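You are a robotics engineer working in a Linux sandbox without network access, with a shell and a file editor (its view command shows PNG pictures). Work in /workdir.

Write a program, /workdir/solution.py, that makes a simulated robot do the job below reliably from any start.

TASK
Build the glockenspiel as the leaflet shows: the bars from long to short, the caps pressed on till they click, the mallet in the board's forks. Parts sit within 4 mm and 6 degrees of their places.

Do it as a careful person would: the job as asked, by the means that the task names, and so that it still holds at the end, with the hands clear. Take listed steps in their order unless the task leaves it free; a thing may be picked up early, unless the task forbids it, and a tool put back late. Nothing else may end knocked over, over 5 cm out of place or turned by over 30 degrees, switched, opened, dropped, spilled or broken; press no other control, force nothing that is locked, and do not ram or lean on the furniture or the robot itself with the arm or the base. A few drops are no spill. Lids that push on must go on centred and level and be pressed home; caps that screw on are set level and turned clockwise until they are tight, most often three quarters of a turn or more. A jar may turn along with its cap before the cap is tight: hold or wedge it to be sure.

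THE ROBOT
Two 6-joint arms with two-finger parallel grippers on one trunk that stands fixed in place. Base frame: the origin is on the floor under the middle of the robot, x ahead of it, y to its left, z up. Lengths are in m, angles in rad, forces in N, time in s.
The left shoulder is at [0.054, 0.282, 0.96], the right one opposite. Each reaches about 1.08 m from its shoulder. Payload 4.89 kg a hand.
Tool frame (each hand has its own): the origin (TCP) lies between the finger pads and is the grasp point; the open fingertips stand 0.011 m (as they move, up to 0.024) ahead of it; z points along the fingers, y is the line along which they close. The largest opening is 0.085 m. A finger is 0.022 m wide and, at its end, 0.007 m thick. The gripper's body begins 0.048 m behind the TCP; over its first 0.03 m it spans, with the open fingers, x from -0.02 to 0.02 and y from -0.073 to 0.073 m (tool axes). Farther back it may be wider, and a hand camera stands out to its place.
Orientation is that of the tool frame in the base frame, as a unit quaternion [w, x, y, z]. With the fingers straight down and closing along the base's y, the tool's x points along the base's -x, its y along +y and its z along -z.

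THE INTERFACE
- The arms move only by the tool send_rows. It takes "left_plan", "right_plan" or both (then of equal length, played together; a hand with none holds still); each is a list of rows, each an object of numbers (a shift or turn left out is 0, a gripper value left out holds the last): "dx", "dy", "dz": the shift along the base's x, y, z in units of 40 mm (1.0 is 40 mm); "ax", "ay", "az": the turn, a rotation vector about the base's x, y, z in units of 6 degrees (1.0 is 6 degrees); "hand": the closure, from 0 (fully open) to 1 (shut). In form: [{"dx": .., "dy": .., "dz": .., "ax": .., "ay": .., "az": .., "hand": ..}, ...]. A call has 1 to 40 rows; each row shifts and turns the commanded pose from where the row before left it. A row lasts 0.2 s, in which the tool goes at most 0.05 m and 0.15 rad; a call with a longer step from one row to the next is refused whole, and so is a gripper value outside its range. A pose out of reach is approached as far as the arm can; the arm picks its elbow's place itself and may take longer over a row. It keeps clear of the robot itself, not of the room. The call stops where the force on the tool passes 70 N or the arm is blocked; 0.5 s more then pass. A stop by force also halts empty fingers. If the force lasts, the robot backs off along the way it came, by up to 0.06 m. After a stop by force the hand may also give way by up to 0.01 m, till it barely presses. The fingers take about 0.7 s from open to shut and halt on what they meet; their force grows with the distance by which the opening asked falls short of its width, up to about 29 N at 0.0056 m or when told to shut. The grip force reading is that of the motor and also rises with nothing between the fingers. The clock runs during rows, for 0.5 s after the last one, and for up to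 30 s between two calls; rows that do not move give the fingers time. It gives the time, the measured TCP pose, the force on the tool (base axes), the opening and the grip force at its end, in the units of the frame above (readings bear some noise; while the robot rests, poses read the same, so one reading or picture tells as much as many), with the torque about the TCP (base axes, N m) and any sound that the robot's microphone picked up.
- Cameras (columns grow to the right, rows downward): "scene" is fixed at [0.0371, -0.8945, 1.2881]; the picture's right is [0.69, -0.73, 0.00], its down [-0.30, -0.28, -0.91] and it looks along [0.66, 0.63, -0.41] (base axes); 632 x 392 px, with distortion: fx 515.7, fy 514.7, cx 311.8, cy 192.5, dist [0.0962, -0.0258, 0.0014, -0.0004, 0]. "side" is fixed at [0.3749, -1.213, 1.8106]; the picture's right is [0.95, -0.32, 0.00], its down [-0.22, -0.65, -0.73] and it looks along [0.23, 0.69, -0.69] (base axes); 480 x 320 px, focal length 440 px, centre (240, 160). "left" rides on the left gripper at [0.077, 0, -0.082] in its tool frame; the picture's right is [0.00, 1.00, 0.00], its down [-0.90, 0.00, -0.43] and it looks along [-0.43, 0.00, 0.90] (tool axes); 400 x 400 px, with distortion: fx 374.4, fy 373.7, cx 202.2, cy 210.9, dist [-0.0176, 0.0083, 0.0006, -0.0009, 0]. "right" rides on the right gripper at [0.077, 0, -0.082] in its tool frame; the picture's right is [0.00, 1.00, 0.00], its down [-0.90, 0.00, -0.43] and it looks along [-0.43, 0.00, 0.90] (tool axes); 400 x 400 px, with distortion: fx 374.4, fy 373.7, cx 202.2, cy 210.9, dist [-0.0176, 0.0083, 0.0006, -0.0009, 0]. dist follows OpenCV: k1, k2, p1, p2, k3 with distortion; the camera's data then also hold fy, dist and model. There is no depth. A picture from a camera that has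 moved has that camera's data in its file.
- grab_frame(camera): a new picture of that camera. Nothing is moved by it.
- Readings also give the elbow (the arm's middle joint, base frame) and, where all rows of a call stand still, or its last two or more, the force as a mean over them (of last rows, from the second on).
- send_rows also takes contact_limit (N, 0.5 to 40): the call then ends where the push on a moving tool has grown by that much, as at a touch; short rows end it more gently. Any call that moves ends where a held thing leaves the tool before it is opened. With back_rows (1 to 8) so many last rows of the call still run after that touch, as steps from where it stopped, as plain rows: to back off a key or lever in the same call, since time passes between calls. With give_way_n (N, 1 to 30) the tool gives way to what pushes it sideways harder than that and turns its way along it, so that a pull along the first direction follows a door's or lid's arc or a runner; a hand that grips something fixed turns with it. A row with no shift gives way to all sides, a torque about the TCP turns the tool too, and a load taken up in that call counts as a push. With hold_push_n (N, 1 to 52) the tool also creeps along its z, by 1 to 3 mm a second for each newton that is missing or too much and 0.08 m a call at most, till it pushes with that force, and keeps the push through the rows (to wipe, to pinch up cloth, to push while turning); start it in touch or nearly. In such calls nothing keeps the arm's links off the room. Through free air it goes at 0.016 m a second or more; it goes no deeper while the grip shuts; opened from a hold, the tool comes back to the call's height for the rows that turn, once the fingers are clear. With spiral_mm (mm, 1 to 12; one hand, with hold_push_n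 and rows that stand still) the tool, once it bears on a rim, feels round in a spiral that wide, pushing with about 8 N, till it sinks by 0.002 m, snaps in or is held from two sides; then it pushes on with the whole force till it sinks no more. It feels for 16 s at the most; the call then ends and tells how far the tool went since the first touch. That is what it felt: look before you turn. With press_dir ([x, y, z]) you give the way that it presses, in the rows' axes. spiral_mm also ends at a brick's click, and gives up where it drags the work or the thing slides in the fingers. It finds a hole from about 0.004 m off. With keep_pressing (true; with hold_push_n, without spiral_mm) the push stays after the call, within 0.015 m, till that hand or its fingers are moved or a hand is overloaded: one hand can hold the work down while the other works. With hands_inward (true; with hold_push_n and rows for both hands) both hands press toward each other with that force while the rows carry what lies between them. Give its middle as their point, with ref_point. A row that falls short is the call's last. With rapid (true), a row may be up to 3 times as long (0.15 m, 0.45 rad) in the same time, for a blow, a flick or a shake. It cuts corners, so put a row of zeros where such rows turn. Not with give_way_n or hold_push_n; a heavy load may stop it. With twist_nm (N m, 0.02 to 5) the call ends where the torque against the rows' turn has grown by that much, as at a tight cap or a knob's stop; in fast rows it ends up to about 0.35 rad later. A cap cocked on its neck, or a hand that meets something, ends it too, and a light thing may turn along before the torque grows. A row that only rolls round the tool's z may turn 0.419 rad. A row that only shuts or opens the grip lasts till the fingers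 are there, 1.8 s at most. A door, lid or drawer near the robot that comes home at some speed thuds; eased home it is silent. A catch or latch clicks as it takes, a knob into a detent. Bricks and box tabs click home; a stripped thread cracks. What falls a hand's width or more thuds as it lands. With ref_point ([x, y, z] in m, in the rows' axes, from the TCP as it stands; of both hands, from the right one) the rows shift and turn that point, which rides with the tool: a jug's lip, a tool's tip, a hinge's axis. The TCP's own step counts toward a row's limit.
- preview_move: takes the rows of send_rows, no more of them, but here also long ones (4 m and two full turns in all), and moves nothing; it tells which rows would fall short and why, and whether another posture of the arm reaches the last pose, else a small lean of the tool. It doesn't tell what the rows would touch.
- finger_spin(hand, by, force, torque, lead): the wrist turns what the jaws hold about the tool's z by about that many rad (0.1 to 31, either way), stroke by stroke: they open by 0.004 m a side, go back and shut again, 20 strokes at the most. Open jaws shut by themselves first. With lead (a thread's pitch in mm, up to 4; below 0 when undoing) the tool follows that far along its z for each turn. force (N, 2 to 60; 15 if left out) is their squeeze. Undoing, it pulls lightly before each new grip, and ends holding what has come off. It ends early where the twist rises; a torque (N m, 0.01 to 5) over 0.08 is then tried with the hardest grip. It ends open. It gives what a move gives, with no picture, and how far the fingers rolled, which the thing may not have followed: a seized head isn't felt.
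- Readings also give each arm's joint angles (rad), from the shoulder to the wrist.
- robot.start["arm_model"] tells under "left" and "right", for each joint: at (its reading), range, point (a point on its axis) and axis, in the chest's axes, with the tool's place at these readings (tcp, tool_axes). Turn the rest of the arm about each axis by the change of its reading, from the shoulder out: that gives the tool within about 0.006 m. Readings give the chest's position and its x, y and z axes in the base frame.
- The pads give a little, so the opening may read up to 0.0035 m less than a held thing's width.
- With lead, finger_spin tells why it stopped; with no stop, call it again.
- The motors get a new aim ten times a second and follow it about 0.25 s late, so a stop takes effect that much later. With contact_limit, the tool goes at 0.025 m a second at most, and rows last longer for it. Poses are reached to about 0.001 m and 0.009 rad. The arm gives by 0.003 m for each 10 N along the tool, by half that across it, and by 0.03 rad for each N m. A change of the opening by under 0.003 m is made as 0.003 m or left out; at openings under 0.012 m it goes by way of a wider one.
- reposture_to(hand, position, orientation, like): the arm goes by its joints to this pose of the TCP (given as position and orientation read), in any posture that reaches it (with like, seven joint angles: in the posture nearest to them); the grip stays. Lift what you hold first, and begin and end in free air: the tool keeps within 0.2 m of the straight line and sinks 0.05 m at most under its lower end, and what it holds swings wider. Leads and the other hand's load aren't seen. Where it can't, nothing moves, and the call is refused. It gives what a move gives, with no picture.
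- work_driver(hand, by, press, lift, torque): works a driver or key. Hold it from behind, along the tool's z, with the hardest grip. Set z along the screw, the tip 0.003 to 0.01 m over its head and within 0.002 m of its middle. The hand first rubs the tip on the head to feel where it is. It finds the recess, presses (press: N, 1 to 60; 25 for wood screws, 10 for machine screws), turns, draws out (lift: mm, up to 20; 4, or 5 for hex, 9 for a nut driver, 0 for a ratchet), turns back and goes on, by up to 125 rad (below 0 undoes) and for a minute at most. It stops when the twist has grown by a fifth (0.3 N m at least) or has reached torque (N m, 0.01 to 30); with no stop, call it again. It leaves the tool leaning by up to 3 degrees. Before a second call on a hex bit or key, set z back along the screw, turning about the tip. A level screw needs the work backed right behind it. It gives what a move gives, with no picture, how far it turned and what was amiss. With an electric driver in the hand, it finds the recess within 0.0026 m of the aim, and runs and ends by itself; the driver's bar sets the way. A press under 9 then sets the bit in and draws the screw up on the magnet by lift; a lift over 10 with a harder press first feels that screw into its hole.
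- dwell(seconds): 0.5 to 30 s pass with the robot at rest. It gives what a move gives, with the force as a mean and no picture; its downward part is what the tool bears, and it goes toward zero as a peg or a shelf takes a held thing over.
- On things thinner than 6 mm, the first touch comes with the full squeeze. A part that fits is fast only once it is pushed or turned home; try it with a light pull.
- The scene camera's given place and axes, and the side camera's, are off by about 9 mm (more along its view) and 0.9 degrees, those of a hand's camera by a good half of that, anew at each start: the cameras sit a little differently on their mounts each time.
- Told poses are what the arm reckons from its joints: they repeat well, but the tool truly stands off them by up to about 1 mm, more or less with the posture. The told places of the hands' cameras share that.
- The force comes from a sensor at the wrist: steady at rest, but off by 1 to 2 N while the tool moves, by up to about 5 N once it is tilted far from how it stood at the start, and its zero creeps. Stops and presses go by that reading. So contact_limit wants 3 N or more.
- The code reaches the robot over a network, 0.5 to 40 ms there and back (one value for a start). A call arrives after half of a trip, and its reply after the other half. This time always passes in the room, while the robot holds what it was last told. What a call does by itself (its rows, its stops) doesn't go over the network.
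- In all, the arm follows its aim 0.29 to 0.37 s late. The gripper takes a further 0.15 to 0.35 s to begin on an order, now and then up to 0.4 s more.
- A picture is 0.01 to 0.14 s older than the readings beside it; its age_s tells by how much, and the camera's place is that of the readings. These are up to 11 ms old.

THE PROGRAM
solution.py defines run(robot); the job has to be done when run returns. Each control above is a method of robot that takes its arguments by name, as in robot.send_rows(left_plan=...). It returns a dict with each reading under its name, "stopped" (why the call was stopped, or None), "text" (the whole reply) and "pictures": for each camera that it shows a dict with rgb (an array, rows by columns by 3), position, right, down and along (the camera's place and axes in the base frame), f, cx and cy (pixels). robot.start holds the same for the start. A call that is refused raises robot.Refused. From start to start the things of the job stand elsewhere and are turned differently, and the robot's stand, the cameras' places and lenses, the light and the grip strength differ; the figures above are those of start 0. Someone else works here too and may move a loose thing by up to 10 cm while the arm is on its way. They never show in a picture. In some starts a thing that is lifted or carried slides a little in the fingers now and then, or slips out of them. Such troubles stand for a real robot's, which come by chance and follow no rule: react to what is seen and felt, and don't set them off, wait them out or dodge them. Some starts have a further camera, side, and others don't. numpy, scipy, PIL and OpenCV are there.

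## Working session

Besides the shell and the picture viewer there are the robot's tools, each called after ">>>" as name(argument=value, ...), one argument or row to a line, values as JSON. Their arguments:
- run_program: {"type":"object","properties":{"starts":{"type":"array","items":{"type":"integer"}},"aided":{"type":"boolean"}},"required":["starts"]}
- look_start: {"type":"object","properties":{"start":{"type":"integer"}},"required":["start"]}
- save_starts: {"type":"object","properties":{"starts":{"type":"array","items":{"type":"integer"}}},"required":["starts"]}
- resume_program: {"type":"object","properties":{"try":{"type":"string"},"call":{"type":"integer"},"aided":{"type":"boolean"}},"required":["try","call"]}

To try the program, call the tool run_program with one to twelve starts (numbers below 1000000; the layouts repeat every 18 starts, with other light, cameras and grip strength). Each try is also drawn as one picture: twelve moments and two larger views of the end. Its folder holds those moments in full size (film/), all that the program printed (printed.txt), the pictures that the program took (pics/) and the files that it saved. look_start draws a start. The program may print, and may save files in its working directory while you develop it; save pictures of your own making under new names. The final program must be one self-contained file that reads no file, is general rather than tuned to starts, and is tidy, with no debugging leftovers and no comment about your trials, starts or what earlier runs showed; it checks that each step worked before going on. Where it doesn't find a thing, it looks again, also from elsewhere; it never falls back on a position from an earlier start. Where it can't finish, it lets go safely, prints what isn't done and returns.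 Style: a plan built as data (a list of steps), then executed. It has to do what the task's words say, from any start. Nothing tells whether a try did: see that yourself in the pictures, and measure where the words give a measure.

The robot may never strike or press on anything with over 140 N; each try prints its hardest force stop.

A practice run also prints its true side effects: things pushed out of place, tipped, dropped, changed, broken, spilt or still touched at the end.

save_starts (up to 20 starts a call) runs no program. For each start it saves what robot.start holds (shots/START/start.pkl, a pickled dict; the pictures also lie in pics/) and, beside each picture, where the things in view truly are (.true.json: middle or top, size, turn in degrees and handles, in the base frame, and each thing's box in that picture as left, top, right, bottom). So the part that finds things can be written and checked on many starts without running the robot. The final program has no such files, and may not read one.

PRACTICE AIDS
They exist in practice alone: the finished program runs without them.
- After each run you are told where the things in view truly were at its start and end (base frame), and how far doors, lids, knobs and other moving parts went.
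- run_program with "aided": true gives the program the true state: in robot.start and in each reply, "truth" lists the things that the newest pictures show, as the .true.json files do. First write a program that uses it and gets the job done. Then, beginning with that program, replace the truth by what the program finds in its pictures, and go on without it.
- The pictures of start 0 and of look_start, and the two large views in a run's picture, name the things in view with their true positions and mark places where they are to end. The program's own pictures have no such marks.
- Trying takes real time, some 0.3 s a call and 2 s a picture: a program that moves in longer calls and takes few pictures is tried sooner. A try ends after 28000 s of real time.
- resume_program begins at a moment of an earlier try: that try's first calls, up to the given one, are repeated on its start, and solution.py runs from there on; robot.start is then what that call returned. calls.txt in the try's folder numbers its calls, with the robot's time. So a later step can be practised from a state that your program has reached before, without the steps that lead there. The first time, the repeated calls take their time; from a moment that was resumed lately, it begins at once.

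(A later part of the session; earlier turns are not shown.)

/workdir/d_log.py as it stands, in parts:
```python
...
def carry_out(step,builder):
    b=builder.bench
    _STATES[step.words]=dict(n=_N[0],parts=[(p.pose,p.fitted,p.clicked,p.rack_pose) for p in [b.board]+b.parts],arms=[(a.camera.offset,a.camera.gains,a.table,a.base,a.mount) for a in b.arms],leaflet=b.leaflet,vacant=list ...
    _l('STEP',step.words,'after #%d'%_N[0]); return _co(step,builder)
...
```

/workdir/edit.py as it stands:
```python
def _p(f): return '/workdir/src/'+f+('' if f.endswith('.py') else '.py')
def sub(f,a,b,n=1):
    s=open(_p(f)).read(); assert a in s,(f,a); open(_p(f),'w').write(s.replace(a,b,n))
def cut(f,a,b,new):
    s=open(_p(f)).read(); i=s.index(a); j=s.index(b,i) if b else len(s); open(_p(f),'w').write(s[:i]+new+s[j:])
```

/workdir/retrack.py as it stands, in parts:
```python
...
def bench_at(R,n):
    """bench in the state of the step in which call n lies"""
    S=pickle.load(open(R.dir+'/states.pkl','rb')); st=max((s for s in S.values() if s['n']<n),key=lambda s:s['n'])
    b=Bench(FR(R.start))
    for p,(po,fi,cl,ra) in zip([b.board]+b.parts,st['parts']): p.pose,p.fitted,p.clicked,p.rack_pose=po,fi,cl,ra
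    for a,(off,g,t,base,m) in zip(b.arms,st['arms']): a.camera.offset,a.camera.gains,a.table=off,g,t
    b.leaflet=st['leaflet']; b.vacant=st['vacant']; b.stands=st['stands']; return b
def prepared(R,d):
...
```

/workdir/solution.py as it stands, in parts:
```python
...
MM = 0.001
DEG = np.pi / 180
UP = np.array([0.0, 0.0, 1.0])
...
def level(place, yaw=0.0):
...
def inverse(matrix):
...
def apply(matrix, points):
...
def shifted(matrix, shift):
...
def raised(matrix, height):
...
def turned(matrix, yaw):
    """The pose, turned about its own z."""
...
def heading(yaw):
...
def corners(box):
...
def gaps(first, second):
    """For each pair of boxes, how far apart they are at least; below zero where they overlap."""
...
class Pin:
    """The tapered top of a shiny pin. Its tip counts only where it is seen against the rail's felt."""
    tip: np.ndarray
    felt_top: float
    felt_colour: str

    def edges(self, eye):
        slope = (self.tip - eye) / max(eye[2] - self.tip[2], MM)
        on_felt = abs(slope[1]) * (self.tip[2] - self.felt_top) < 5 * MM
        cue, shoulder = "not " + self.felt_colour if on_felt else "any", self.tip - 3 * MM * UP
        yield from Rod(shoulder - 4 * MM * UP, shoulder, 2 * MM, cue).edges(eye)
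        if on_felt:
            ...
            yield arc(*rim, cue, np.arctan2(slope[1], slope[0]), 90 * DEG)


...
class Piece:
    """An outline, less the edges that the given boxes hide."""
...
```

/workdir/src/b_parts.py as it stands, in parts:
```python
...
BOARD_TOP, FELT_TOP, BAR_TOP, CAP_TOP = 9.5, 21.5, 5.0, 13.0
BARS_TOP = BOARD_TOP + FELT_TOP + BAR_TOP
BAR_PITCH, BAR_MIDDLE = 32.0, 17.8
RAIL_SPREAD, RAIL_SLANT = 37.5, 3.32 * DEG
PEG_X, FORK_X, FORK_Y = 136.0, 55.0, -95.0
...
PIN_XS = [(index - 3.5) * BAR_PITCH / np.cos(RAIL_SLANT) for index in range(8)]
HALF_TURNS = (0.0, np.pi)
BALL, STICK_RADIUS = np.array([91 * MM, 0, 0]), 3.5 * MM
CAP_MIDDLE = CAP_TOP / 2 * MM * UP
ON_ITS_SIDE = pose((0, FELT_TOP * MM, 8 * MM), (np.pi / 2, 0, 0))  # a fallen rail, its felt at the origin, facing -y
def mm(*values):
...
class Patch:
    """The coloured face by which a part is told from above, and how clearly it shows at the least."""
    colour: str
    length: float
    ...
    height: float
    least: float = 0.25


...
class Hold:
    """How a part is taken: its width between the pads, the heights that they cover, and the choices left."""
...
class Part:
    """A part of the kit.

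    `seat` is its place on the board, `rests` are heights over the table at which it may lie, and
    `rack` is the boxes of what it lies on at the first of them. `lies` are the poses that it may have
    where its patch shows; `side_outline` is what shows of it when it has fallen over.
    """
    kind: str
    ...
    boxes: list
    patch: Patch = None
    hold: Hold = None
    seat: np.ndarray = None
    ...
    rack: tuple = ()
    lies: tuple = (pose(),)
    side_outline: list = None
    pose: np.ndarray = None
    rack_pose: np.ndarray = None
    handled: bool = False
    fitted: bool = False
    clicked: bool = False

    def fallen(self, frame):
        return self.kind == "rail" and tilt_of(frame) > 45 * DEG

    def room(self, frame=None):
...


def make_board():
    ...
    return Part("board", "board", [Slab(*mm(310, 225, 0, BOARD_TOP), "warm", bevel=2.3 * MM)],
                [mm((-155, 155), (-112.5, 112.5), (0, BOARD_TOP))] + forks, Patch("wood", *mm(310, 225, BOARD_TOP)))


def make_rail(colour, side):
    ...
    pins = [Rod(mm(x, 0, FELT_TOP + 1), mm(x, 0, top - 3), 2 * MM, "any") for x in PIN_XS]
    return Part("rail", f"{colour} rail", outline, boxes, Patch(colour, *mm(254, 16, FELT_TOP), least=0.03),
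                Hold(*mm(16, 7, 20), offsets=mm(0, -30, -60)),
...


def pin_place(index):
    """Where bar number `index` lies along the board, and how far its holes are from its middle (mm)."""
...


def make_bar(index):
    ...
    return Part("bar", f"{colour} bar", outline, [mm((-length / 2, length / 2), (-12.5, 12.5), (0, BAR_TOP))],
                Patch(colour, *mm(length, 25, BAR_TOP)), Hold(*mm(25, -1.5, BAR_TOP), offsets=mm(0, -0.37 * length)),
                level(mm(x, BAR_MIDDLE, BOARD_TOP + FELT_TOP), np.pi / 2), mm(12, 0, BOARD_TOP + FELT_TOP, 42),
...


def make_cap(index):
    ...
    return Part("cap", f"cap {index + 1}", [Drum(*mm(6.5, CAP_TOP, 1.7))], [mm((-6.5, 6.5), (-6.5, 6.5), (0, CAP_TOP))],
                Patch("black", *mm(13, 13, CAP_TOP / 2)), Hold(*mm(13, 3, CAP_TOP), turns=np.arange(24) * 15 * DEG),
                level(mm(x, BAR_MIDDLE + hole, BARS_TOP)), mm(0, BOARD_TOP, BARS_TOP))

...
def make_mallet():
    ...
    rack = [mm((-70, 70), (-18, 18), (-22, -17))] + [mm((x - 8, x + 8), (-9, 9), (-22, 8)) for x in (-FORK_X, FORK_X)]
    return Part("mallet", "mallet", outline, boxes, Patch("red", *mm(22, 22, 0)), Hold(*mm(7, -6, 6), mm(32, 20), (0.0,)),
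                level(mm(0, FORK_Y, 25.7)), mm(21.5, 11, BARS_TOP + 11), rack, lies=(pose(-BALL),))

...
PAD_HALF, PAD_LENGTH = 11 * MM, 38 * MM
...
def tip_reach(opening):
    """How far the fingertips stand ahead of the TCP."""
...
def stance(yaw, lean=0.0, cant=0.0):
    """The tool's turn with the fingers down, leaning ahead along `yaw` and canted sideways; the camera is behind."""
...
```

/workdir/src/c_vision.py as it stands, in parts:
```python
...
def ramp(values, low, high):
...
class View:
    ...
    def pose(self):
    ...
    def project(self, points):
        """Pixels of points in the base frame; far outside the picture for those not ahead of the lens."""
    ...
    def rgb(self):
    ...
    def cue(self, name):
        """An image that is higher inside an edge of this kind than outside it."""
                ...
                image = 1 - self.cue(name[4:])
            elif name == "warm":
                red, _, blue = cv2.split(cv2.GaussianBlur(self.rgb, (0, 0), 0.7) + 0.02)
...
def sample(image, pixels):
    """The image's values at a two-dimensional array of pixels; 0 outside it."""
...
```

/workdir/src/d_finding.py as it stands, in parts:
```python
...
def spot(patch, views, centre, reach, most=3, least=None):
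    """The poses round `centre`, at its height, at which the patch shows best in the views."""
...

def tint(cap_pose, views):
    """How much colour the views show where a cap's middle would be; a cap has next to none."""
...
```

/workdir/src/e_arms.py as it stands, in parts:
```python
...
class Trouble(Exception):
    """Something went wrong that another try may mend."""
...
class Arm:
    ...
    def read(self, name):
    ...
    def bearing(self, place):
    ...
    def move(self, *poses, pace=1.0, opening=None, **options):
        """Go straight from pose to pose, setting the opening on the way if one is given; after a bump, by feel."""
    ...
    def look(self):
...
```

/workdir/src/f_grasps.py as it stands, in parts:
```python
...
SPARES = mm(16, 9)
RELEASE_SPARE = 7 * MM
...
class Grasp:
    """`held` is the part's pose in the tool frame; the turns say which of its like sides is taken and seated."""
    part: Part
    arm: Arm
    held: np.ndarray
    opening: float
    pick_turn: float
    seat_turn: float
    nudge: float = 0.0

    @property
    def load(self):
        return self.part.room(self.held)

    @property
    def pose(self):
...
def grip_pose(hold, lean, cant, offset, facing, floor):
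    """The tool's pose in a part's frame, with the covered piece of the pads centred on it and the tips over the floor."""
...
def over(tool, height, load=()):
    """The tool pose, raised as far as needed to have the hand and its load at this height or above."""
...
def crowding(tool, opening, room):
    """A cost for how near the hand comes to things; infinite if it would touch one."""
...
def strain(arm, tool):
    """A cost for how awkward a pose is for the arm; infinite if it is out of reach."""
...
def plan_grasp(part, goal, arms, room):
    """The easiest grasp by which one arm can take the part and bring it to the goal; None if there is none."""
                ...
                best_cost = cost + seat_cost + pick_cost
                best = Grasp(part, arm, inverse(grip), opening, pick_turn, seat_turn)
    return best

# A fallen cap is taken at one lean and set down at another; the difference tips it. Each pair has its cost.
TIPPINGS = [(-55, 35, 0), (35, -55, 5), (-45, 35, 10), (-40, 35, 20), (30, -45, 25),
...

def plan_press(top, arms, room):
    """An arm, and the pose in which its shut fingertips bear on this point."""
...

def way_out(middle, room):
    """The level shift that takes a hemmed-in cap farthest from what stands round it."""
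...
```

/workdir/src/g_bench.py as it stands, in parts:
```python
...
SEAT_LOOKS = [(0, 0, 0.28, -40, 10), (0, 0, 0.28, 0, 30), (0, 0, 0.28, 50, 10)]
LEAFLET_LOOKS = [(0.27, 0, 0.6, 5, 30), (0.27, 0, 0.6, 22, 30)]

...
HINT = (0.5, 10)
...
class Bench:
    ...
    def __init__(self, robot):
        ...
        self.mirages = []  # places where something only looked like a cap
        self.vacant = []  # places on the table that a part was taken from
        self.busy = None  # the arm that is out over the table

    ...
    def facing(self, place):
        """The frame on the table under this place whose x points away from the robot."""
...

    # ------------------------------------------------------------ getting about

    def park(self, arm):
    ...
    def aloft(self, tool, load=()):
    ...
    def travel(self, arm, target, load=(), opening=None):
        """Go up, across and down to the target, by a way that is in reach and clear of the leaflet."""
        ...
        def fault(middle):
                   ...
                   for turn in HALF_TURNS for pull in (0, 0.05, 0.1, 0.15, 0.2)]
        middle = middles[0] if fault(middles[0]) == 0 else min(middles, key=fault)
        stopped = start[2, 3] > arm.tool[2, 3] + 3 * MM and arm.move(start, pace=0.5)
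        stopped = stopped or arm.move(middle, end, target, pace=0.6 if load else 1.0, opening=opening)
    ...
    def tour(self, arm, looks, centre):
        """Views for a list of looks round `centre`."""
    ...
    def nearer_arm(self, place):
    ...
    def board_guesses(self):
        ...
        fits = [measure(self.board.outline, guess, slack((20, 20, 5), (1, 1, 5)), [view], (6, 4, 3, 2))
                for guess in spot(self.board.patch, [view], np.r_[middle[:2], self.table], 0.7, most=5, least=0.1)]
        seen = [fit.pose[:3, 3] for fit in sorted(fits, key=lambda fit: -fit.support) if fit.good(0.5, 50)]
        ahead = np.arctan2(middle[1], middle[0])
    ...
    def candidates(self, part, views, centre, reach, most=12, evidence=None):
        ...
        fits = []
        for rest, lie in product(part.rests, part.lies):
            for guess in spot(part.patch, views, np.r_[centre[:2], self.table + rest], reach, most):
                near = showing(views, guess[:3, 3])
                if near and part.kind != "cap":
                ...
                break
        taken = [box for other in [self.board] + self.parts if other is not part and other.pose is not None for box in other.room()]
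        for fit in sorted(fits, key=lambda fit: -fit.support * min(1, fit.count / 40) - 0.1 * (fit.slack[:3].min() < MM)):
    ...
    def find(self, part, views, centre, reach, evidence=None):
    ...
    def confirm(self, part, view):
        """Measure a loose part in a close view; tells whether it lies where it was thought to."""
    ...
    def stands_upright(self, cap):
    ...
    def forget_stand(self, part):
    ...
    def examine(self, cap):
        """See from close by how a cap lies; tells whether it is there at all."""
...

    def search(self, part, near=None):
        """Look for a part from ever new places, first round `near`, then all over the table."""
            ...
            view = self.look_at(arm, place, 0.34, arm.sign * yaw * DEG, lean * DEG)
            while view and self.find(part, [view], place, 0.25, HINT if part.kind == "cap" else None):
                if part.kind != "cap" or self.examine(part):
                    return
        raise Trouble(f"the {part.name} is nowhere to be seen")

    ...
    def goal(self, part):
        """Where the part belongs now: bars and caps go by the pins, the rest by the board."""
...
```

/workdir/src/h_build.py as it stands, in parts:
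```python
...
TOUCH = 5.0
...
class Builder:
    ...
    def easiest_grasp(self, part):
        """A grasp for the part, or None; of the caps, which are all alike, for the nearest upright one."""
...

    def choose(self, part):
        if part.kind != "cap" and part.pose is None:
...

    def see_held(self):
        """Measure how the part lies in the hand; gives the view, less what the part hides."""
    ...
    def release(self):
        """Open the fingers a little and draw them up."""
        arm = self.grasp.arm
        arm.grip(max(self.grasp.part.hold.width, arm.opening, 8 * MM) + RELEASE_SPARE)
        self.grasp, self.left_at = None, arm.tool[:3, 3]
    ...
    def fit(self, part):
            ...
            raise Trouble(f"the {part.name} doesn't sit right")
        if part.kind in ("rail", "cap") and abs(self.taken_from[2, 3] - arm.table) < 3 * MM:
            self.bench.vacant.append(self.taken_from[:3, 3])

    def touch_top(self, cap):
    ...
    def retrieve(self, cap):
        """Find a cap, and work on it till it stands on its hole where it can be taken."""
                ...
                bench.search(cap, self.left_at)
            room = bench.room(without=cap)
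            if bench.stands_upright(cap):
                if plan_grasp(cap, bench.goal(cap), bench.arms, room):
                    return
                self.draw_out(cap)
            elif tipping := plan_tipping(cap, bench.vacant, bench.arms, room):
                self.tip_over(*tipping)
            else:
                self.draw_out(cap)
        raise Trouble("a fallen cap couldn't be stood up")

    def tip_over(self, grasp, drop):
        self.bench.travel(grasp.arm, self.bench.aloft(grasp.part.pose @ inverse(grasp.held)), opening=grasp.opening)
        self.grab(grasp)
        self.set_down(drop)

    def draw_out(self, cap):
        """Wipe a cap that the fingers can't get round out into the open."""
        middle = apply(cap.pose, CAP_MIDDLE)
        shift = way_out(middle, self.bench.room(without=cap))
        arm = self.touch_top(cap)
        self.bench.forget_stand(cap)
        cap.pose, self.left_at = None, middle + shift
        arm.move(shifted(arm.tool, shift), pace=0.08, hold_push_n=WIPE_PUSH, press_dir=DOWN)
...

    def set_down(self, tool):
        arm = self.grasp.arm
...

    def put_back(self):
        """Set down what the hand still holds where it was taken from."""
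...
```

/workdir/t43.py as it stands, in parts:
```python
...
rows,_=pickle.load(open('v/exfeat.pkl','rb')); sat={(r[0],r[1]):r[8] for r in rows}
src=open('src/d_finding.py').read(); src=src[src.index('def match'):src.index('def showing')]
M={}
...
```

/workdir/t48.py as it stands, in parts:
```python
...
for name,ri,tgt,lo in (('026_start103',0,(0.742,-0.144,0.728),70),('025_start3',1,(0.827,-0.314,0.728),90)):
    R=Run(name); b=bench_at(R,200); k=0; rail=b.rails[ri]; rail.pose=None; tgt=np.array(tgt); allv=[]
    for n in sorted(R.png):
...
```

View /workdir/v/a.png

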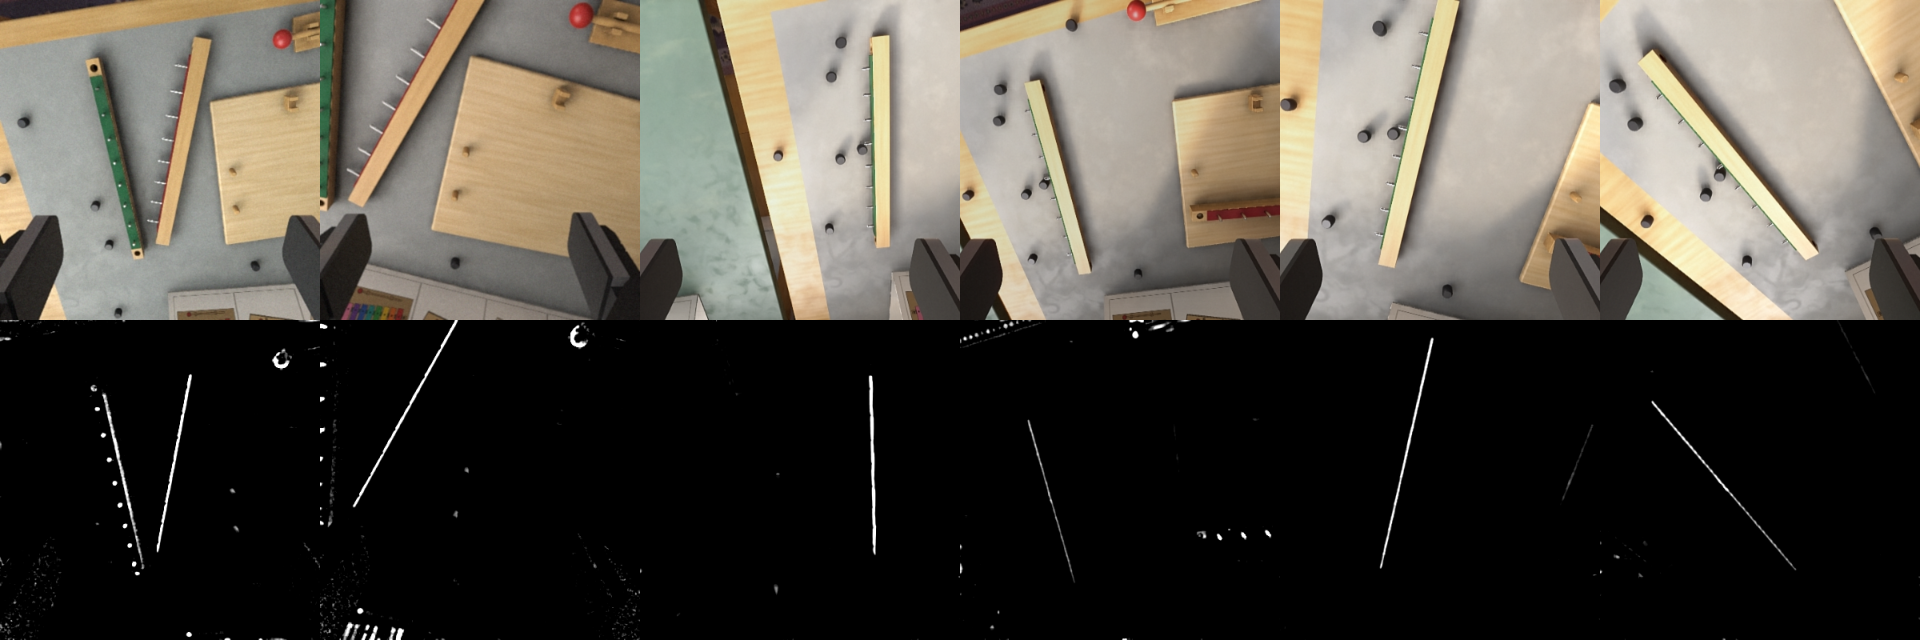

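```bash
cd /workdir && python3 - <<'E'
from edit import *
sub('c_vision','''            elif name == "warm":''','''            elif name.startswith("thin "):
                red, green, _ = cv2.split(np.log(cv2.GaussianBlur(self.rgb, (0, 0), 0.7) + 0.05))
                ridge = cv2.morphologyEx(red - green if name == "thin red" else green - red, cv2.MORPH_TOPHAT, np.ones((7, 7)))
                image = np.maximum(self.cue(name[5:]), ramp(ridge, 0.03, 0.13))
            elif name == "warm":''')
sub('a_kit','''    felt_colour: str

    def edges(self, eye):
        brow''','''    felt_cue: str

    def edges(self, eye):
        brow''')
sub('a_kit',"FELT_TOP), UP, self.felt_colour)","FELT_TOP), UP, self.felt_cue)")
sub('a_kit',"-UP, self.felt_colour)","-UP, self.felt_cue)")
sub('b_parts','''    """The coloured face by which a part is told from above, and how clearly it shows at the least."""
''','''    """A coloured face by which a part is told from above, and the part's poses relative to it."""
''')
sub('b_parts',"    least: float = 0.25\n","    lies: tuple = (pose(),)\n    least: float = 0.25\n")
sub('b_parts','''    `rack` is the boxes of what it lies on at the first of them. `lies` are the poses that it may have
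    where its patch shows; `side_outline` is what shows of it when it has fallen over.
''','''    `rack` is the boxes of what it lies on at the first of them. `side_outline` shows when it has fallen over.
''')
sub('b_parts',"    lies: tuple = (pose(),)\n    side_outline","    side_outline")
sub('b_parts',"    patch: Patch = None\n","    patches: list\n")
sub('b_parts',"Patch(\"wood\", *mm(310, 225, BOARD_TOP)))","[Patch(\"wood\", *mm(310, 225, BOARD_TOP))])")
cut('b_parts','''    return Part("rail"''','def pin_place','''    patches = [Patch(colour, *mm(254, 16, FELT_TOP)),
               Patch("thin " + colour, *mm(254, 9, 15), [turned(pose(), turn) @ ON_ITS_SIDE for turn in HALF_TURNS], 0.04)]
    return Part("rail", f"{colour} rail", outline, boxes, patches, Hold(*mm(16, 7, 20), offsets=mm(0, -30, -60)),
                level(mm(0, BAR_MIDDLE + side * RAIL_SPREAD, BOARD_TOP), -side * RAIL_SLANT), mm(0, BOARD_TOP),
                side_outline=[Flank("thin " + colour), Piece(pins, [(pose(), boxes[0])])])


''')
sub('b_parts',"Patch(colour, *mm(length, 25, BAR_TOP)), Hold","[Patch(colour, *mm(length, 25, BAR_TOP))], Hold")
sub('b_parts','Patch("black", *mm(13, 13, CAP_TOP / 2)), Hold','[Patch("black", *mm(13, 13, CAP_TOP / 2))], Hold')
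sub('b_parts','''Patch("red", *mm(22, 22, 0)), Hold(*mm(7, -6, 6), mm(32, 20), (0.0,)),
                level(mm(0, FORK_Y, 25.7)), mm(21.5, 11, BARS_TOP + 11), rack, lies=(pose(-BALL),))''','''[Patch("red", *mm(22, 22, 0), [pose(-BALL)])],
                Hold(*mm(7, -6, 6), mm(32, 20), (0.0,)), level(mm(0, FORK_Y, 25.7)), mm(21.5, 11, BARS_TOP + 11), rack)''')
sub('g_bench',"self.board.patch,","self.board.patches[0],",99)
cut('g_bench','''        for rest, lie in product''','''                near = showing''','''        for patch, rest in product(part.patches, part.rests):
            for guess, lie in product(spot(patch, views, np.r_[centre[:2], self.table + rest], reach, most), patch.lies):
''')
E
python3 t48.py | sed 's/np.float64//g' | cut -c1-170
```

```text
026_start103 92 [217. 190.] 3.2s [('(741.2 -144.2 727.1 | yaw -17.30 tilt 89.99)', (0.9), 464)]
026_start103 94 [130. 104.] 4.8s [('(699.8 -131.4 727.1 | yaw -17.32 tilt 90.00)', (0.89), 339)]
stock [('(747.0 -126.3 727.0 | yaw -17.36 tilt 89.99)', (0.91), 1147), ('(515.4 -162.7 727.1 | yaw 90.29 tilt 90.01)', (0.66), 197), ('(655.0 416.1 727.2 | yaw -2.08 tilt
026_start103 96 [167. 253.] 3.0s [('(741.3 -144.1 727.1 | yaw -17.31 tilt 89.98)', (0.91), 465), ('(541.8 -173.1 727.1 | yaw -84.55 tilt 90.00)', (0.34), 114)]
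026_start103 117 [106. 124.] 2.4s [('(745.1 -145.6 726.5 | yaw -17.33 tilt 90.00)', (0.91), 416)]
026_start103 120 [236. 249.] 3.0s [('(741.4 -144.0 727.1 | yaw -17.31 tilt 89.98)', (0.93), 481), ('(500.6 -138.2 727.1 | yaw 90.46 tilt 90.00)', (0.65), 74)]
026_start103 164 [216. 191.] 3.1s [('(741.4 -143.9 727.1 | yaw -17.32 tilt 89.99)', (0.9), 464)]
026_start103 166 [129. 105.] 2.6s [('(700.1 -131.7 727.0 | yaw -17.31 tilt 90.00)', (0.9), 345)]
026_start103 168 [167. 250.] 3.1s [('(741.5 -144.5 727.1 | yaw -17.35 tilt 89.98)', (0.93), 467), ('(546.8 -224.1 727.1 | yaw -84.46 tilt 90.00)', (0.42), 102)]
026_start103 189 [109. 124.] 2.7s [('(745.4 -145.5 726.6 | yaw -17.31 tilt 90.00)', (0.92), 419)]
026_start103 192 [235. 249.] 3.1s [('(741.4 -143.9 727.1 | yaw -17.32 tilt 89.98)', (0.92), 474)]
025_start3 93 [122. 190.] 2.8s [('(756.8 -306.6 740.1 | yaw -3.81 tilt 89.04)', (0.88), 204), ('(972.0 -325.7 727.7 | yaw -4.03 tilt 90.00)', (0.6), 153)]
025_start3 117 [296. 192.] 2.0s [('(634.6 -300.7 727.7 | yaw -4.22 tilt 90.00)', (0.53), 121), ('(1021.6 -328.1 727.7 | yaw -3.88 tilt 90.00)', (0.39), 150)]
025_start3 119 [123. 233.] 2.9s [('(635.0 -300.0 727.7 | yaw -4.81 tilt 90.00)', (0.4), 126)]
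stock []
025_start3 121 [162. 181.] 1.9s [('(1019.8 -329.4 727.7 | yaw -4.38 tilt 90.00)', (0.42), 114)]
025_start3 123 [ 45. 235.] 2.6s []
025_start3 125 [282. 281.] 2.5s [('(1022.5 -328.9 727.7 | yaw -4.38 tilt 90.00)', (0.82), 104), ('(589.5 -450.6 727.7 | yaw 90.03 tilt 90.00)', (0.48), 52)]
025_start3 145 [172. 213.] 2.1s [('(634.8 -300.7 727.7 | yaw -4.25 tilt 90.00)', (0.51), 118), ('(1018.8 -328.8 727.7 | yaw -4.30 tilt 90.00)', (0.39), 133)]
025_start3 147 [147. 313.] 3.5s [('(823.2 -309.0 737.2 | yaw -4.18 tilt 90.01)', (0.74), 298), ('(621.5 -172.8 727.7 | yaw 89.42 tilt 90.00)', (0.34), 79)]
025_start3 149 [338. 190.] 3.1s [('(583.4 -422.8 727.7 | yaw 90.24 tilt 90.00)', (0.38), 77)]
025_start3 189 [295. 195.] 2.0s [('(636.8 -300.9 727.7 | yaw -4.22 tilt 90.00)', (0.54), 128), ('(1021.5 -327.9 727.7 | yaw -3.75 tilt 90.00)', (0.4), 150)]
025_start3 191 [123. 231.] 2.8s [('(636.0 -300.3 727.7 | yaw -4.68 tilt 90.00)', (0.4), 125)]
025_start3 193 [161. 181.] 1.9s [('(1019.2 -329.2 727.7 | yaw -4.37 tilt 90.00)', (0.44), 121)]
025_start3 195 [ 44. 236.] 2.9s []
025_start3 197 [283. 281.] 2.6s [('(1022.8 -328.9 727.7 | yaw -4.40 tilt 90.00)', (0.83), 102), ('(590.8 -469.9 727.7 | yaw 89.96 tilt 90.00)', (0.46), 49)]
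025_start3 217 [173. 212.] 2.2s [('(637.4 -301.0 727.7 | yaw -4.17 tilt 90.00)', (0.5), 121), ('(1019.6 -328.9 727.7 | yaw -4.33 tilt 90.00)', (0.38), 129)]
025_start3 219 [146. 313.] 3.6s [('(824.0 -309.4 737.2 | yaw -4.20 tilt 90.02)', (0.77), 310)]
```

```bash
cd /workdir && sed -i "s/tgt=np.array(tgt); allv=\[\]/tgt=np.array(tgt); allv=[]; [setattr(c,'pose',None) for c in b.caps]/" t48.py && python3 t48.py | sed 's/np.float64//g' | cut -c1-170 | grep -v "^026"
```

```text
stock [('(747.0 -126.3 727.0 | yaw -17.36 tilt 89.99)', (0.91), 1147), ('(515.4 -162.7 727.1 | yaw 90.29 tilt 90.01)', (0.66), 197), ('(655.0 416.1 727.2 | yaw -2.08 tilt
025_start3 93 [122. 190.] 2.7s [('(779.5 -312.1 727.7 | yaw -4.06 tilt 90.00)', (0.87), 232), ('(967.8 -340.1 719.2 | yaw 176.02 tilt 103.70)', (0.47), 151)]
025_start3 117 [296. 192.] 1.9s [('(826.6 -314.6 727.7 | yaw -4.06 tilt 89.99)', (0.98), 455)]
025_start3 119 [123. 233.] 2.7s [('(827.7 -315.0 727.7 | yaw -4.12 tilt 90.00)', (0.96), 432)]
stock [('(827.6 -299.0 728.1 | yaw -4.26 tilt 89.99)', (0.97), 904)]
025_start3 121 [162. 181.] 1.8s [('(827.1 -315.0 727.7 | yaw -4.11 tilt 90.00)', (0.98), 446)]
025_start3 123 [ 45. 235.] 2.4s [('(862.6 -317.3 727.7 | yaw -4.09 tilt 90.00)', (0.92), 235)]
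025_start3 125 [282. 281.] 2.4s [('(826.8 -314.4 727.7 | yaw -4.06 tilt 89.98)', (0.99), 439), ('(589.5 -450.6 727.7 | yaw 90.03 tilt 90.00)', (0.48), 52)]
025_start3 145 [172. 213.] 1.9s [('(827.4 -314.8 727.7 | yaw -4.10 tilt 90.00)', (0.97), 432)]
025_start3 147 [147. 313.] 3.2s [('(827.6 -314.5 727.7 | yaw -4.11 tilt 90.00)', (0.78), 318), ('(621.5 -172.8 727.7 | yaw 89.38 tilt 90.00)', (0.33), 80)]
025_start3 149 [338. 190.] 3.1s [('(876.7 -317.8 737.2 | yaw -3.87 tilt 90.00)', (0.88), 259), ('(944.4 -332.4 727.7 | yaw 175.92 tilt 89.99)', (0.54), 123)]
025_start3 189 [295. 195.] 1.9s [('(826.6 -314.7 727.7 | yaw -4.06 tilt 89.99)', (0.97), 452)]
025_start3 191 [123. 231.] 2.7s [('(827.6 -315.1 727.7 | yaw -4.12 tilt 90.00)', (0.97), 434)]
025_start3 193 [161. 181.] 1.8s [('(827.0 -314.9 727.7 | yaw -4.11 tilt 90.00)', (0.97), 443)]
025_start3 195 [ 44. 236.] 2.7s [('(862.1 -317.3 727.7 | yaw -4.08 tilt 90.00)', (0.92), 236)]
025_start3 197 [283. 281.] 2.2s [('(826.8 -314.4 727.7 | yaw -4.05 tilt 89.98)', (0.98), 435), ('(590.8 -469.9 727.7 | yaw 89.96 tilt 90.00)', (0.46), 49)]
025_start3 217 [173. 212.] 1.9s [('(827.3 -314.7 727.7 | yaw -4.10 tilt 90.00)', (0.97), 435)]
025_start3 219 [146. 313.] 3.5s [('(827.6 -314.9 727.7 | yaw -4.13 tilt 90.00)', (0.82), 336)]
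```

```bash
cd /workdir && python3 - <<'E'
from edit import *
# ---------------- grasps
sub('f_grasps','''    """`held` is the part's pose in the tool frame; the turns say which of its like sides is taken and seated."""
    part: Part
    arm: Arm
    held: np.ndarray
    opening: float
    pick_turn: float
    seat_turn: float
    nudge: float = 0.0
''','''    """`held` is the part's pose in the tool frame; the turns say which of its like sides is taken and seated.

    With a `path` of tool poses, the part isn't seated but laid down along it.
    """
    part: Part
    arm: Arm
    held: np.ndarray
    width: float
    opening: float
    pick_turn: float = 0.0
    seat_turn: float = 0.0
    nudge: float = 0.0
    path: list = None
''')
sub('f_grasps',"best = Grasp(part, arm, inverse(grip), opening, pick_turn, seat_turn)","best = Grasp(part, arm, inverse(grip), hold.width, opening, pick_turn, seat_turn)")
cut('f_grasps','# A fallen cap is taken','def plan_press','')
s=open('src/f_grasps.py').read(); i=s.index('def way_out'); wo=s[i:]; open('src/f_grasps.py','w').write(s[:i].rstrip()+'\n')
open('src/f_turning.py','w').write('''

# ---------------------------------------------------------------- turning a part that lies wrong
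# It is taken at one lean of the tool and laid down at another; the difference turns it. Each pair of leans
# has its cost. Like leans only move it, to where the arm gets at it better.

CAP_LEANS = [(-55, 35, 0), (35, -55, 5), (-45, 35, 10), (-40, 35, 20), (30, -45, 25),
             (0, 0, 200), (15, 15, 200), (30, 15, 200), (30, 30, 200)]
RAIL_LEANS = [(8, -65, 0), (0, -68, 15), (0, 0, 200)]
BAR_LEANS = [(25, -75, 5), (35, -65, 0), (-35, 65, 10), (-45, 55, 10)]
# The piece of the table that has to be free for it, ahead and to the sides of the tool.
CLEARINGS = {"cap": mm((-20, 20), (-20, 20), (0, 20)), "rail": mm((-15, 15), (-152, 152), (0, 30)),
             "bar": mm((-110, 100), (-20, 20), (0, 30))}


@dataclass
class Turning:
    """Its cost, the width between the pads, the tool's pose at the part, and its path in a clearing's frame."""
    cost: float
    width: float
    pick: np.ndarray
    path: list


def with_point_at(tool, point, place):
    """The tool, shifted to have a point of its own frame at this place."""
    return shifted(tool, place - apply(tool, point))


def touching_down(tool, load, x=0.0):
    """The tool, shifted to have the lowest edge of a box that it holds on the ground, at this x."""
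    frame, box = load
    points = apply(tool @ frame, corners(box))
    return shifted(tool, (x, 0, -MM) - points[points[:, 2].argsort()[:2]].mean(0))


def cap_turnings(cap):
    """A cap is turned by about a quarter turn toward upright."""
    middle, top = apply(cap.pose, CAP_MIDDLE), cap.pose[:3, 2]
    along = np.arctan2(top[1], top[0])
    for first, second, cost in CAP_LEANS:
        lean, aside = first * DEG, first / 55 * 5 * MM
        depth = (5.3 * MM - (PAD_HALF - abs(aside)) * abs(np.sin(lean))) / np.cos(lean)
        point = (aside, 0, tip_reach(cap.hold.width) - depth)
        drop = over(with_point_at(stance(0, second * DEG), point, CAP_MIDDLE), 1.5 * MM)
        for turn in np.arange(12) * 30 * DEG if top[2] < -0.9 or first == second else HALF_TURNS:
            pick = with_point_at(stance(along + turn, lean), point, middle)
            if (drop @ inverse(pick) @ cap.pose)[2, 2] > top[2] - 0.3:
                yield Turning(cost + 100 * abs(np.sin(2 * turn)) * np.hypot(*top[:2]), cap.hold.width, pick, [drop])


def rail_turnings(rail):
    """A rail on its side is taken by two of its pins, and turned so far that it settles upright."""
    ground = rail.pose @ inverse(ON_ITS_SIDE)
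    pins = Hold((PIN_XS[1] - PIN_XS[0] + 4) * MM, 0, 16 * MM)
    for (first, second, cost), pair, side in product(RAIL_LEANS, (0, -1, 1, -2, 2), (1, -1)):
        grip = grip_pose(pins, first * DEG, 0, 0, side * np.pi / 2, 0)
        front = apply(grip, [(x, 0, tip_reach(pins.width)) for x in (-PAD_HALF, PAD_HALF)])[:, 1].max()
        pick = ground @ shifted(grip, (pair * BAR_PITCH * MM, -1.3 * MM - front, 0))
        drop = touching_down(stance(0, second * DEG), rail.room(inverse(pick) @ rail.pose)[0])
        if side == 1 or first == second:
            yield Turning(cost + 15 * abs(pair), pins.width, pick, [over(drop, 1.5 * MM)])


def bar_turnings(bar):
    """A bar is taken by one end and set on the other, leaning over; it then swivels between the pads till it lies."""
    half = bar.boxes[0][0, 1]
    for (first, second, cost), turn in product(BAR_LEANS, HALF_TURNS):
        way, reach = np.sign(first), 2 * half - 15 * MM
        pivot = np.array([way * (half - reach), 0, BAR_TOP / 2 * MM])
        grip = grip_pose(bar.hold, first * DEG, 0, pivot[0], 0, 0)
        pick, point = turned(bar.pose, turn) @ grip, apply(inverse(grip), pivot)
        touch = touching_down(stance(0, second * DEG), bar.room(inverse(grip))[0], -way * 0.1)
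        foot = apply(touch, point) * (1, 1, 0)
        path = [with_point_at(stance(0, second * DEG * (1 - share)), point,
                              foot + reach * np.array([way * np.sin(share * np.pi / 2), 0, np.cos(share * np.pi / 2)]))
                for share in np.arange(1, 7) / 6]
        yield Turning(cost, bar.hold.width, pick, [touch] + [over(tool, 3 * MM) for tool in path])


def plan_turning(part, clearings, arms, room):
    """The easiest grasp that turns the part in one of the clearings (cost and frame); None if there is none."""
    turnings = {"cap": cap_turnings, "rail": rail_turnings, "bar": bar_turnings}[part.kind](part)
    best_cost, best = np.inf, None
    for turning, arm, spare in product(sorted(turnings, key=lambda turning: turning.cost), arms, SPARES):
        opening, held = turning.width + spare, inverse(turning.pick) @ part.pose
        cost = turning.cost + strain(arm, turning.pick) + (SPARES[0] - spare) / MM
        if cost >= best_cost or (cost := cost + crowding(turning.pick, opening, room)) >= best_cost:
            continue
        top = (turning.path[-1] @ held)[:3, 2]
        for more, frame in clearings:
            path = [frame @ tool for tool in turning.path]
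            total = cost + more + 40 * (np.hypot(*top[:2]) + frame[:3, :3] @ top @ heading(arm.bearing(frame[:3, 3])))
            if total < best_cost and (total := total + max(strain(arm, path[end]) for end in (0, -1))) < best_cost:
                total += max(crowding(tool, turning.width + RELEASE_SPARE, room) for tool in path)
                if total < best_cost:
                    best_cost, best = total, Grasp(part, arm, held, turning.width, opening, path=path)
    return best


'''+wo)
# ---------------- vision
sub('d_finding','''def tint(cap_pose, views):''','''def shows_letter(bar_pose, view):
    """Tells whether a bar has its white letter up, or else so much glare that none could be seen."""
    grid = mm(*[[(x, y, BAR_TOP) for x in np.arange(-9, 9.1, 0.5)] for y in np.arange(-7, 7.1, 0.5)])
    white = sample(view.rgb.min(2), view.project(apply(bar_pose, grid)))
    strokes = cv2.morphologyEx(np.log(white + 0.05), cv2.MORPH_TOPHAT, np.ones((9, 9)))
    return np.percentile(strokes, 92) > 0.16 or np.median(white) > 0.7


def tint(cap_pose, views):''')
sub('b_parts',"    handled: bool = False\n","    handled: bool = False\n    face_down: bool = False\n")
# ---------------- bench
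sub('g_bench',"        self.vacant = []  # places on the table that a part was taken from\n","")
sub('g_bench',"LEAFLET_LOOKS =","SECOND_LOOKS = [(0, 0, 0.36, -30, 0), (0, 0, 0.36, 30, 20)]\nLEAFLET_LOOKS =")
sub('g_bench','''    # ------------------------------------------------------------ getting about
''','''    def clearings(self, part):
        """Frames on the table with room to turn the part, each after a cost for how tight it is; the best first."""
        frame, others = self.facing(self.board.pose[:3, 3]), self.room(without=part)[1:]
        step, yaws = (0.02, 24) if part.kind == "rail" else (0.04, 12)
        places = list(product(np.arange(-0.14, 0.15, 0.04), np.arange(-0.4, 0.41, step), [0]))
        found = []
        for yaw in np.arange(yaws) * 2 * np.pi / yaws:
            frames = [frame @ level(place, yaw) for place in places]
            spare = gaps([(free, CLEARINGS[part.kind]) for free in frames], others).min(1)
            found += [(40 * ramp(-gap, -25 * MM, 0), free) for gap, free in zip(spare, frames) if gap > 0]
        return sorted(found, key=lambda clearing: clearing[0])

    # ------------------------------------------------------------ getting about
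''')
sub('g_bench','''        middle = middles[0] if fault(middles[0]) == 0 else min(middles, key=fault)
''','''        middle = self.aloft(middles[0] if fault(middles[0]) == 0 else min(middles, key=fault), load)
''')
cut('g_bench','''        taken = [box for other in [self.board]''','''        for fit in sorted(fits, key''','''        others = [other for other in [self.board] + self.parts if other is not part and other.pose is not None]
        if part.kind == "cap":
            taken = [box for other in others for box in other.room()]
        else:
            taken = [other.room()[0] for other in others if other.kind != "cap"]
''')
cut('g_bench','''            while view and self.find(part, [view], place''','''        raise Trouble(f"the {part.name} is nowhere''','''            if view and self.follow_hints(part, view, place):
                return
''')
sub('g_bench','''    def search(self, part, near=None):''','''    def follow_hints(self, part, view, place):
        """Take a closer look at what may be the part in this view; tells whether it is found."""
        if part.kind == "cap":
            while self.find(part, [view], place, 0.25, HINT):
                if self.examine(part):
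                    return True
        elif self.find(part, [view], place, 0.25, HINT):
            place = part.pose[:3, 3]
            views = self.tour(self.nearer_arm(place), SECOND_LOOKS, place)
            return self.find(part, views, place, 0.25)
        return False

    def search(self, part, near=None):''')
# ---------------- builder
cut('h_build','    def choose(self, part):','    def see_held','''    def turning_grasp(self, part):
        bench = self.bench
        return plan_turning(part, bench.clearings(part), bench.arms, bench.room(without=part))

    def choose(self, part):
        if part.kind != "cap" and part.pose is None:
            self.bench.search(part, self.left_at)
        grasp = self.turning_grasp(part) if part.face_down or part.fallen(part.pose) else self.easiest_grasp(part)
        if grasp is None and part.kind == "cap":
            self.retrieve(part)
            grasp = self.easiest_grasp(part)
        if grasp is None:
            raise Trouble(f"no hand gets at the {part.name}")
        return grasp

    def approach(self, grasp):
        part = grasp.part
        part.pose = turned(part.pose, grasp.pick_turn)
        self.bench.travel(grasp.arm, self.bench.aloft(part.pose @ inverse(grasp.held)), opening=grasp.opening)

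    def pick(self, part):
        """Take the part in hand, turning it first if it lies wrong."""
        for _ in range(7):
            grasp = self.choose(part)
            self.approach(grasp)
            view = grasp.arm.look()
            if not self.bench.confirm(part, view):
                continue
            if part.kind == "bar" and part.handled and not grasp.path and not shows_letter(part.pose, view):
                part.face_down = True
                continue
            self.grab(grasp)
            if not grasp.path:
                return self.see_held()
            self.turn_over()
        raise Trouble(f"the {part.name} can't be got to lie right")

    def grab(self, grasp):
        """Go down on the part from above and shut the fingers on it."""
        arm, part = grasp.arm, grasp.part
        tool = part.pose @ inverse(grasp.held)
        self.bench.forget_stand(part)
        arm.move(raised(tool, 30 * MM))
        if arm.move(tool, contact_limit=TOUCH):
            raise Trouble(f"the fingers met something on their way to the {part.name}")
        arm.grip(0.0)
        grasp.held = inverse(arm.tool) @ part.pose
        self.grasp, self.taken_from = grasp, part.pose
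        part.pose, part.handled, part.face_down = None, True, False
        if not self.holding():
            self.release()
            raise Trouble(f"the fingers didn't shut on the {part.name}")

    def holding(self):
        return -4.5 * MM < self.grasp.arm.opening - self.grasp.width < 3 * MM

''')
sub('h_build',"arm.grip(max(self.grasp.part.hold.width, arm.opening","arm.grip(max(self.grasp.width, arm.opening")
sub('h_build','''        if part.kind in ("rail", "cap") and abs(self.taken_from[2, 3] - arm.table) < 3 * MM:
            self.bench.vacant.append(self.taken_from[:3, 3])
''','')
cut('h_build','''            room = bench.room(without=cap)
''','    def draw_out','''            if bench.stands_upright(cap):
                if plan_grasp(cap, bench.goal(cap), bench.arms, bench.room(without=cap)):
                    return
                self.draw_out(cap)
            elif grasp := self.turning_grasp(cap):
                self.approach(grasp)
                self.grab(grasp)
                self.turn_over()
            else:
                self.draw_out(cap)
        raise Trouble("a fallen cap couldn't be stood up")

    def turn_over(self):
        """Lay the held part down along its grasp's path. Only a cap is taken to stay where it is put."""
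        grasp, arm = self.grasp, self.grasp.arm
        touch, *sweep = grasp.path
        arm.move(raised(arm.tool, touch[2, 3] - arm.table + 30 * MM), pace=0.4)
        self.set_down(touch, *sweep)
        if grasp.part.kind != "cap":
            grasp.part.pose = None

''')
cut('h_build','    def set_down','    def put_back','''    def set_down(self, tool, *sweep):
        arm = self.grasp.arm
        self.bench.travel(arm, raised(tool, 25 * MM), self.grasp.load)
        arm.move(tool, contact_limit=TOUCH)
        if sweep:
            arm.move(*sweep, pace=0.25, contact_limit=5 * TOUCH)
        self.grasp.part.pose = self.grasp.pose
        self.release()

''')
sub('b_parts','return self.kind == "rail" and tilt_of','return self.kind == "rail" and tilt_of')
E
sed -i 's/vacant=list(b.vacant),//' d_log.py; sed -i "s/ b.vacant=st\['vacant'\];//" retrack.py; grep -n vacant *.py src/*.py | grep -v "^solution\|d_resume" | cut -c1-160; cat mkresume.py; ls src
```

```text
mkresume.py:4:if 'vacant' not in S and 'fit the red rail' in A: S['vacant']=[p[0][:3,3] for p,q in zip(A['fit the red rail']['parts'][1:3],S['parts'][1:3]) if q
mkresume.py:14:    b.leaflet=_S['leaflet']; b.vacant=_S.get('vacant',[]); b.stands=_S.get('stands',[c.pose[:3,3] for c in b.loose_caps if c.pose is not None]); 
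import sys,pickle,glob,os
d=glob.glob('/workdir/runs/%s*'%sys.argv[1])[0]; S=pickle.load(open(d+'/states.pkl','rb'))[sys.argv[2].split('>')[0]]; st,rec=pickle.load(open(d+'/rec.pkl','rb'))
A=pickle.load(open(d+'/states.pkl','rb'))
if 'vacant' not in S and 'fit the red rail' in A: S['vacant']=[p[0][:3,3] for p,q in zip(A['fit the red rail']['parts'][1:3],S['parts'][1:3]) if q[1]]
st=dict(st); st['pictures']={c:{k:v for k,v in p.items() if k!='rgb'} for c,p in st['pictures'].items()}
last=[r for n,k,r in rec[:S['n']] if n!='grab_frame'][-1]
open('/workdir/d_resume.py','w').write("""
_S,_ST,_LAST=_pk.loads(%r)
_mp=make_plan; _bi=Bench.__init__
def _binit(b,robot):
    robot.start=_ST; _bi(b,robot)
    for p,v in zip([b.board]+b.parts,_S['parts']): p.pose,p.fitted,p.clicked,p.rack_pose=(*v,None)[:4]
    for a,v in zip(b.arms,_S['arms']): a.camera.offset,a.camera.gains,a.table,a.base,a.mount=v; a.reading=_LAST
    b.leaflet=_S['leaflet']; b.vacant=_S.get('vacant',[]); b.stands=_S.get('stands',[c.pose[:3,3] for c in b.loose_caps if c.pose is not None]); b.busy=None if _S['busy'] is None else b.arms[_S['busy']]
Bench.__init__=_binit
def make_plan(*a):
    P=_mp(*a); W=[s.words for s in P]; k=W.index(%r); return P[k:k+%d]
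"""%(pickle.dumps((S,st,last)),sys.argv[2].split('>')[-1],int(sys.argv[3]) if len(sys.argv)>3 else 99))
os.system('cd /workdir && python3 build.py d_log.py d_resume.py '+' '.join(sys.argv[4:])); print(os.path.basename(d),'call',S['n']+len(open(d+'/calls.txt').read().strip().split(chr(10)))-len(rec))
a_kit.py
b_parts.py
c_vision.py
d_finding.py
e_arms.py
f_grasps.py
f_turning.py
g_bench.py
h_build.py
```

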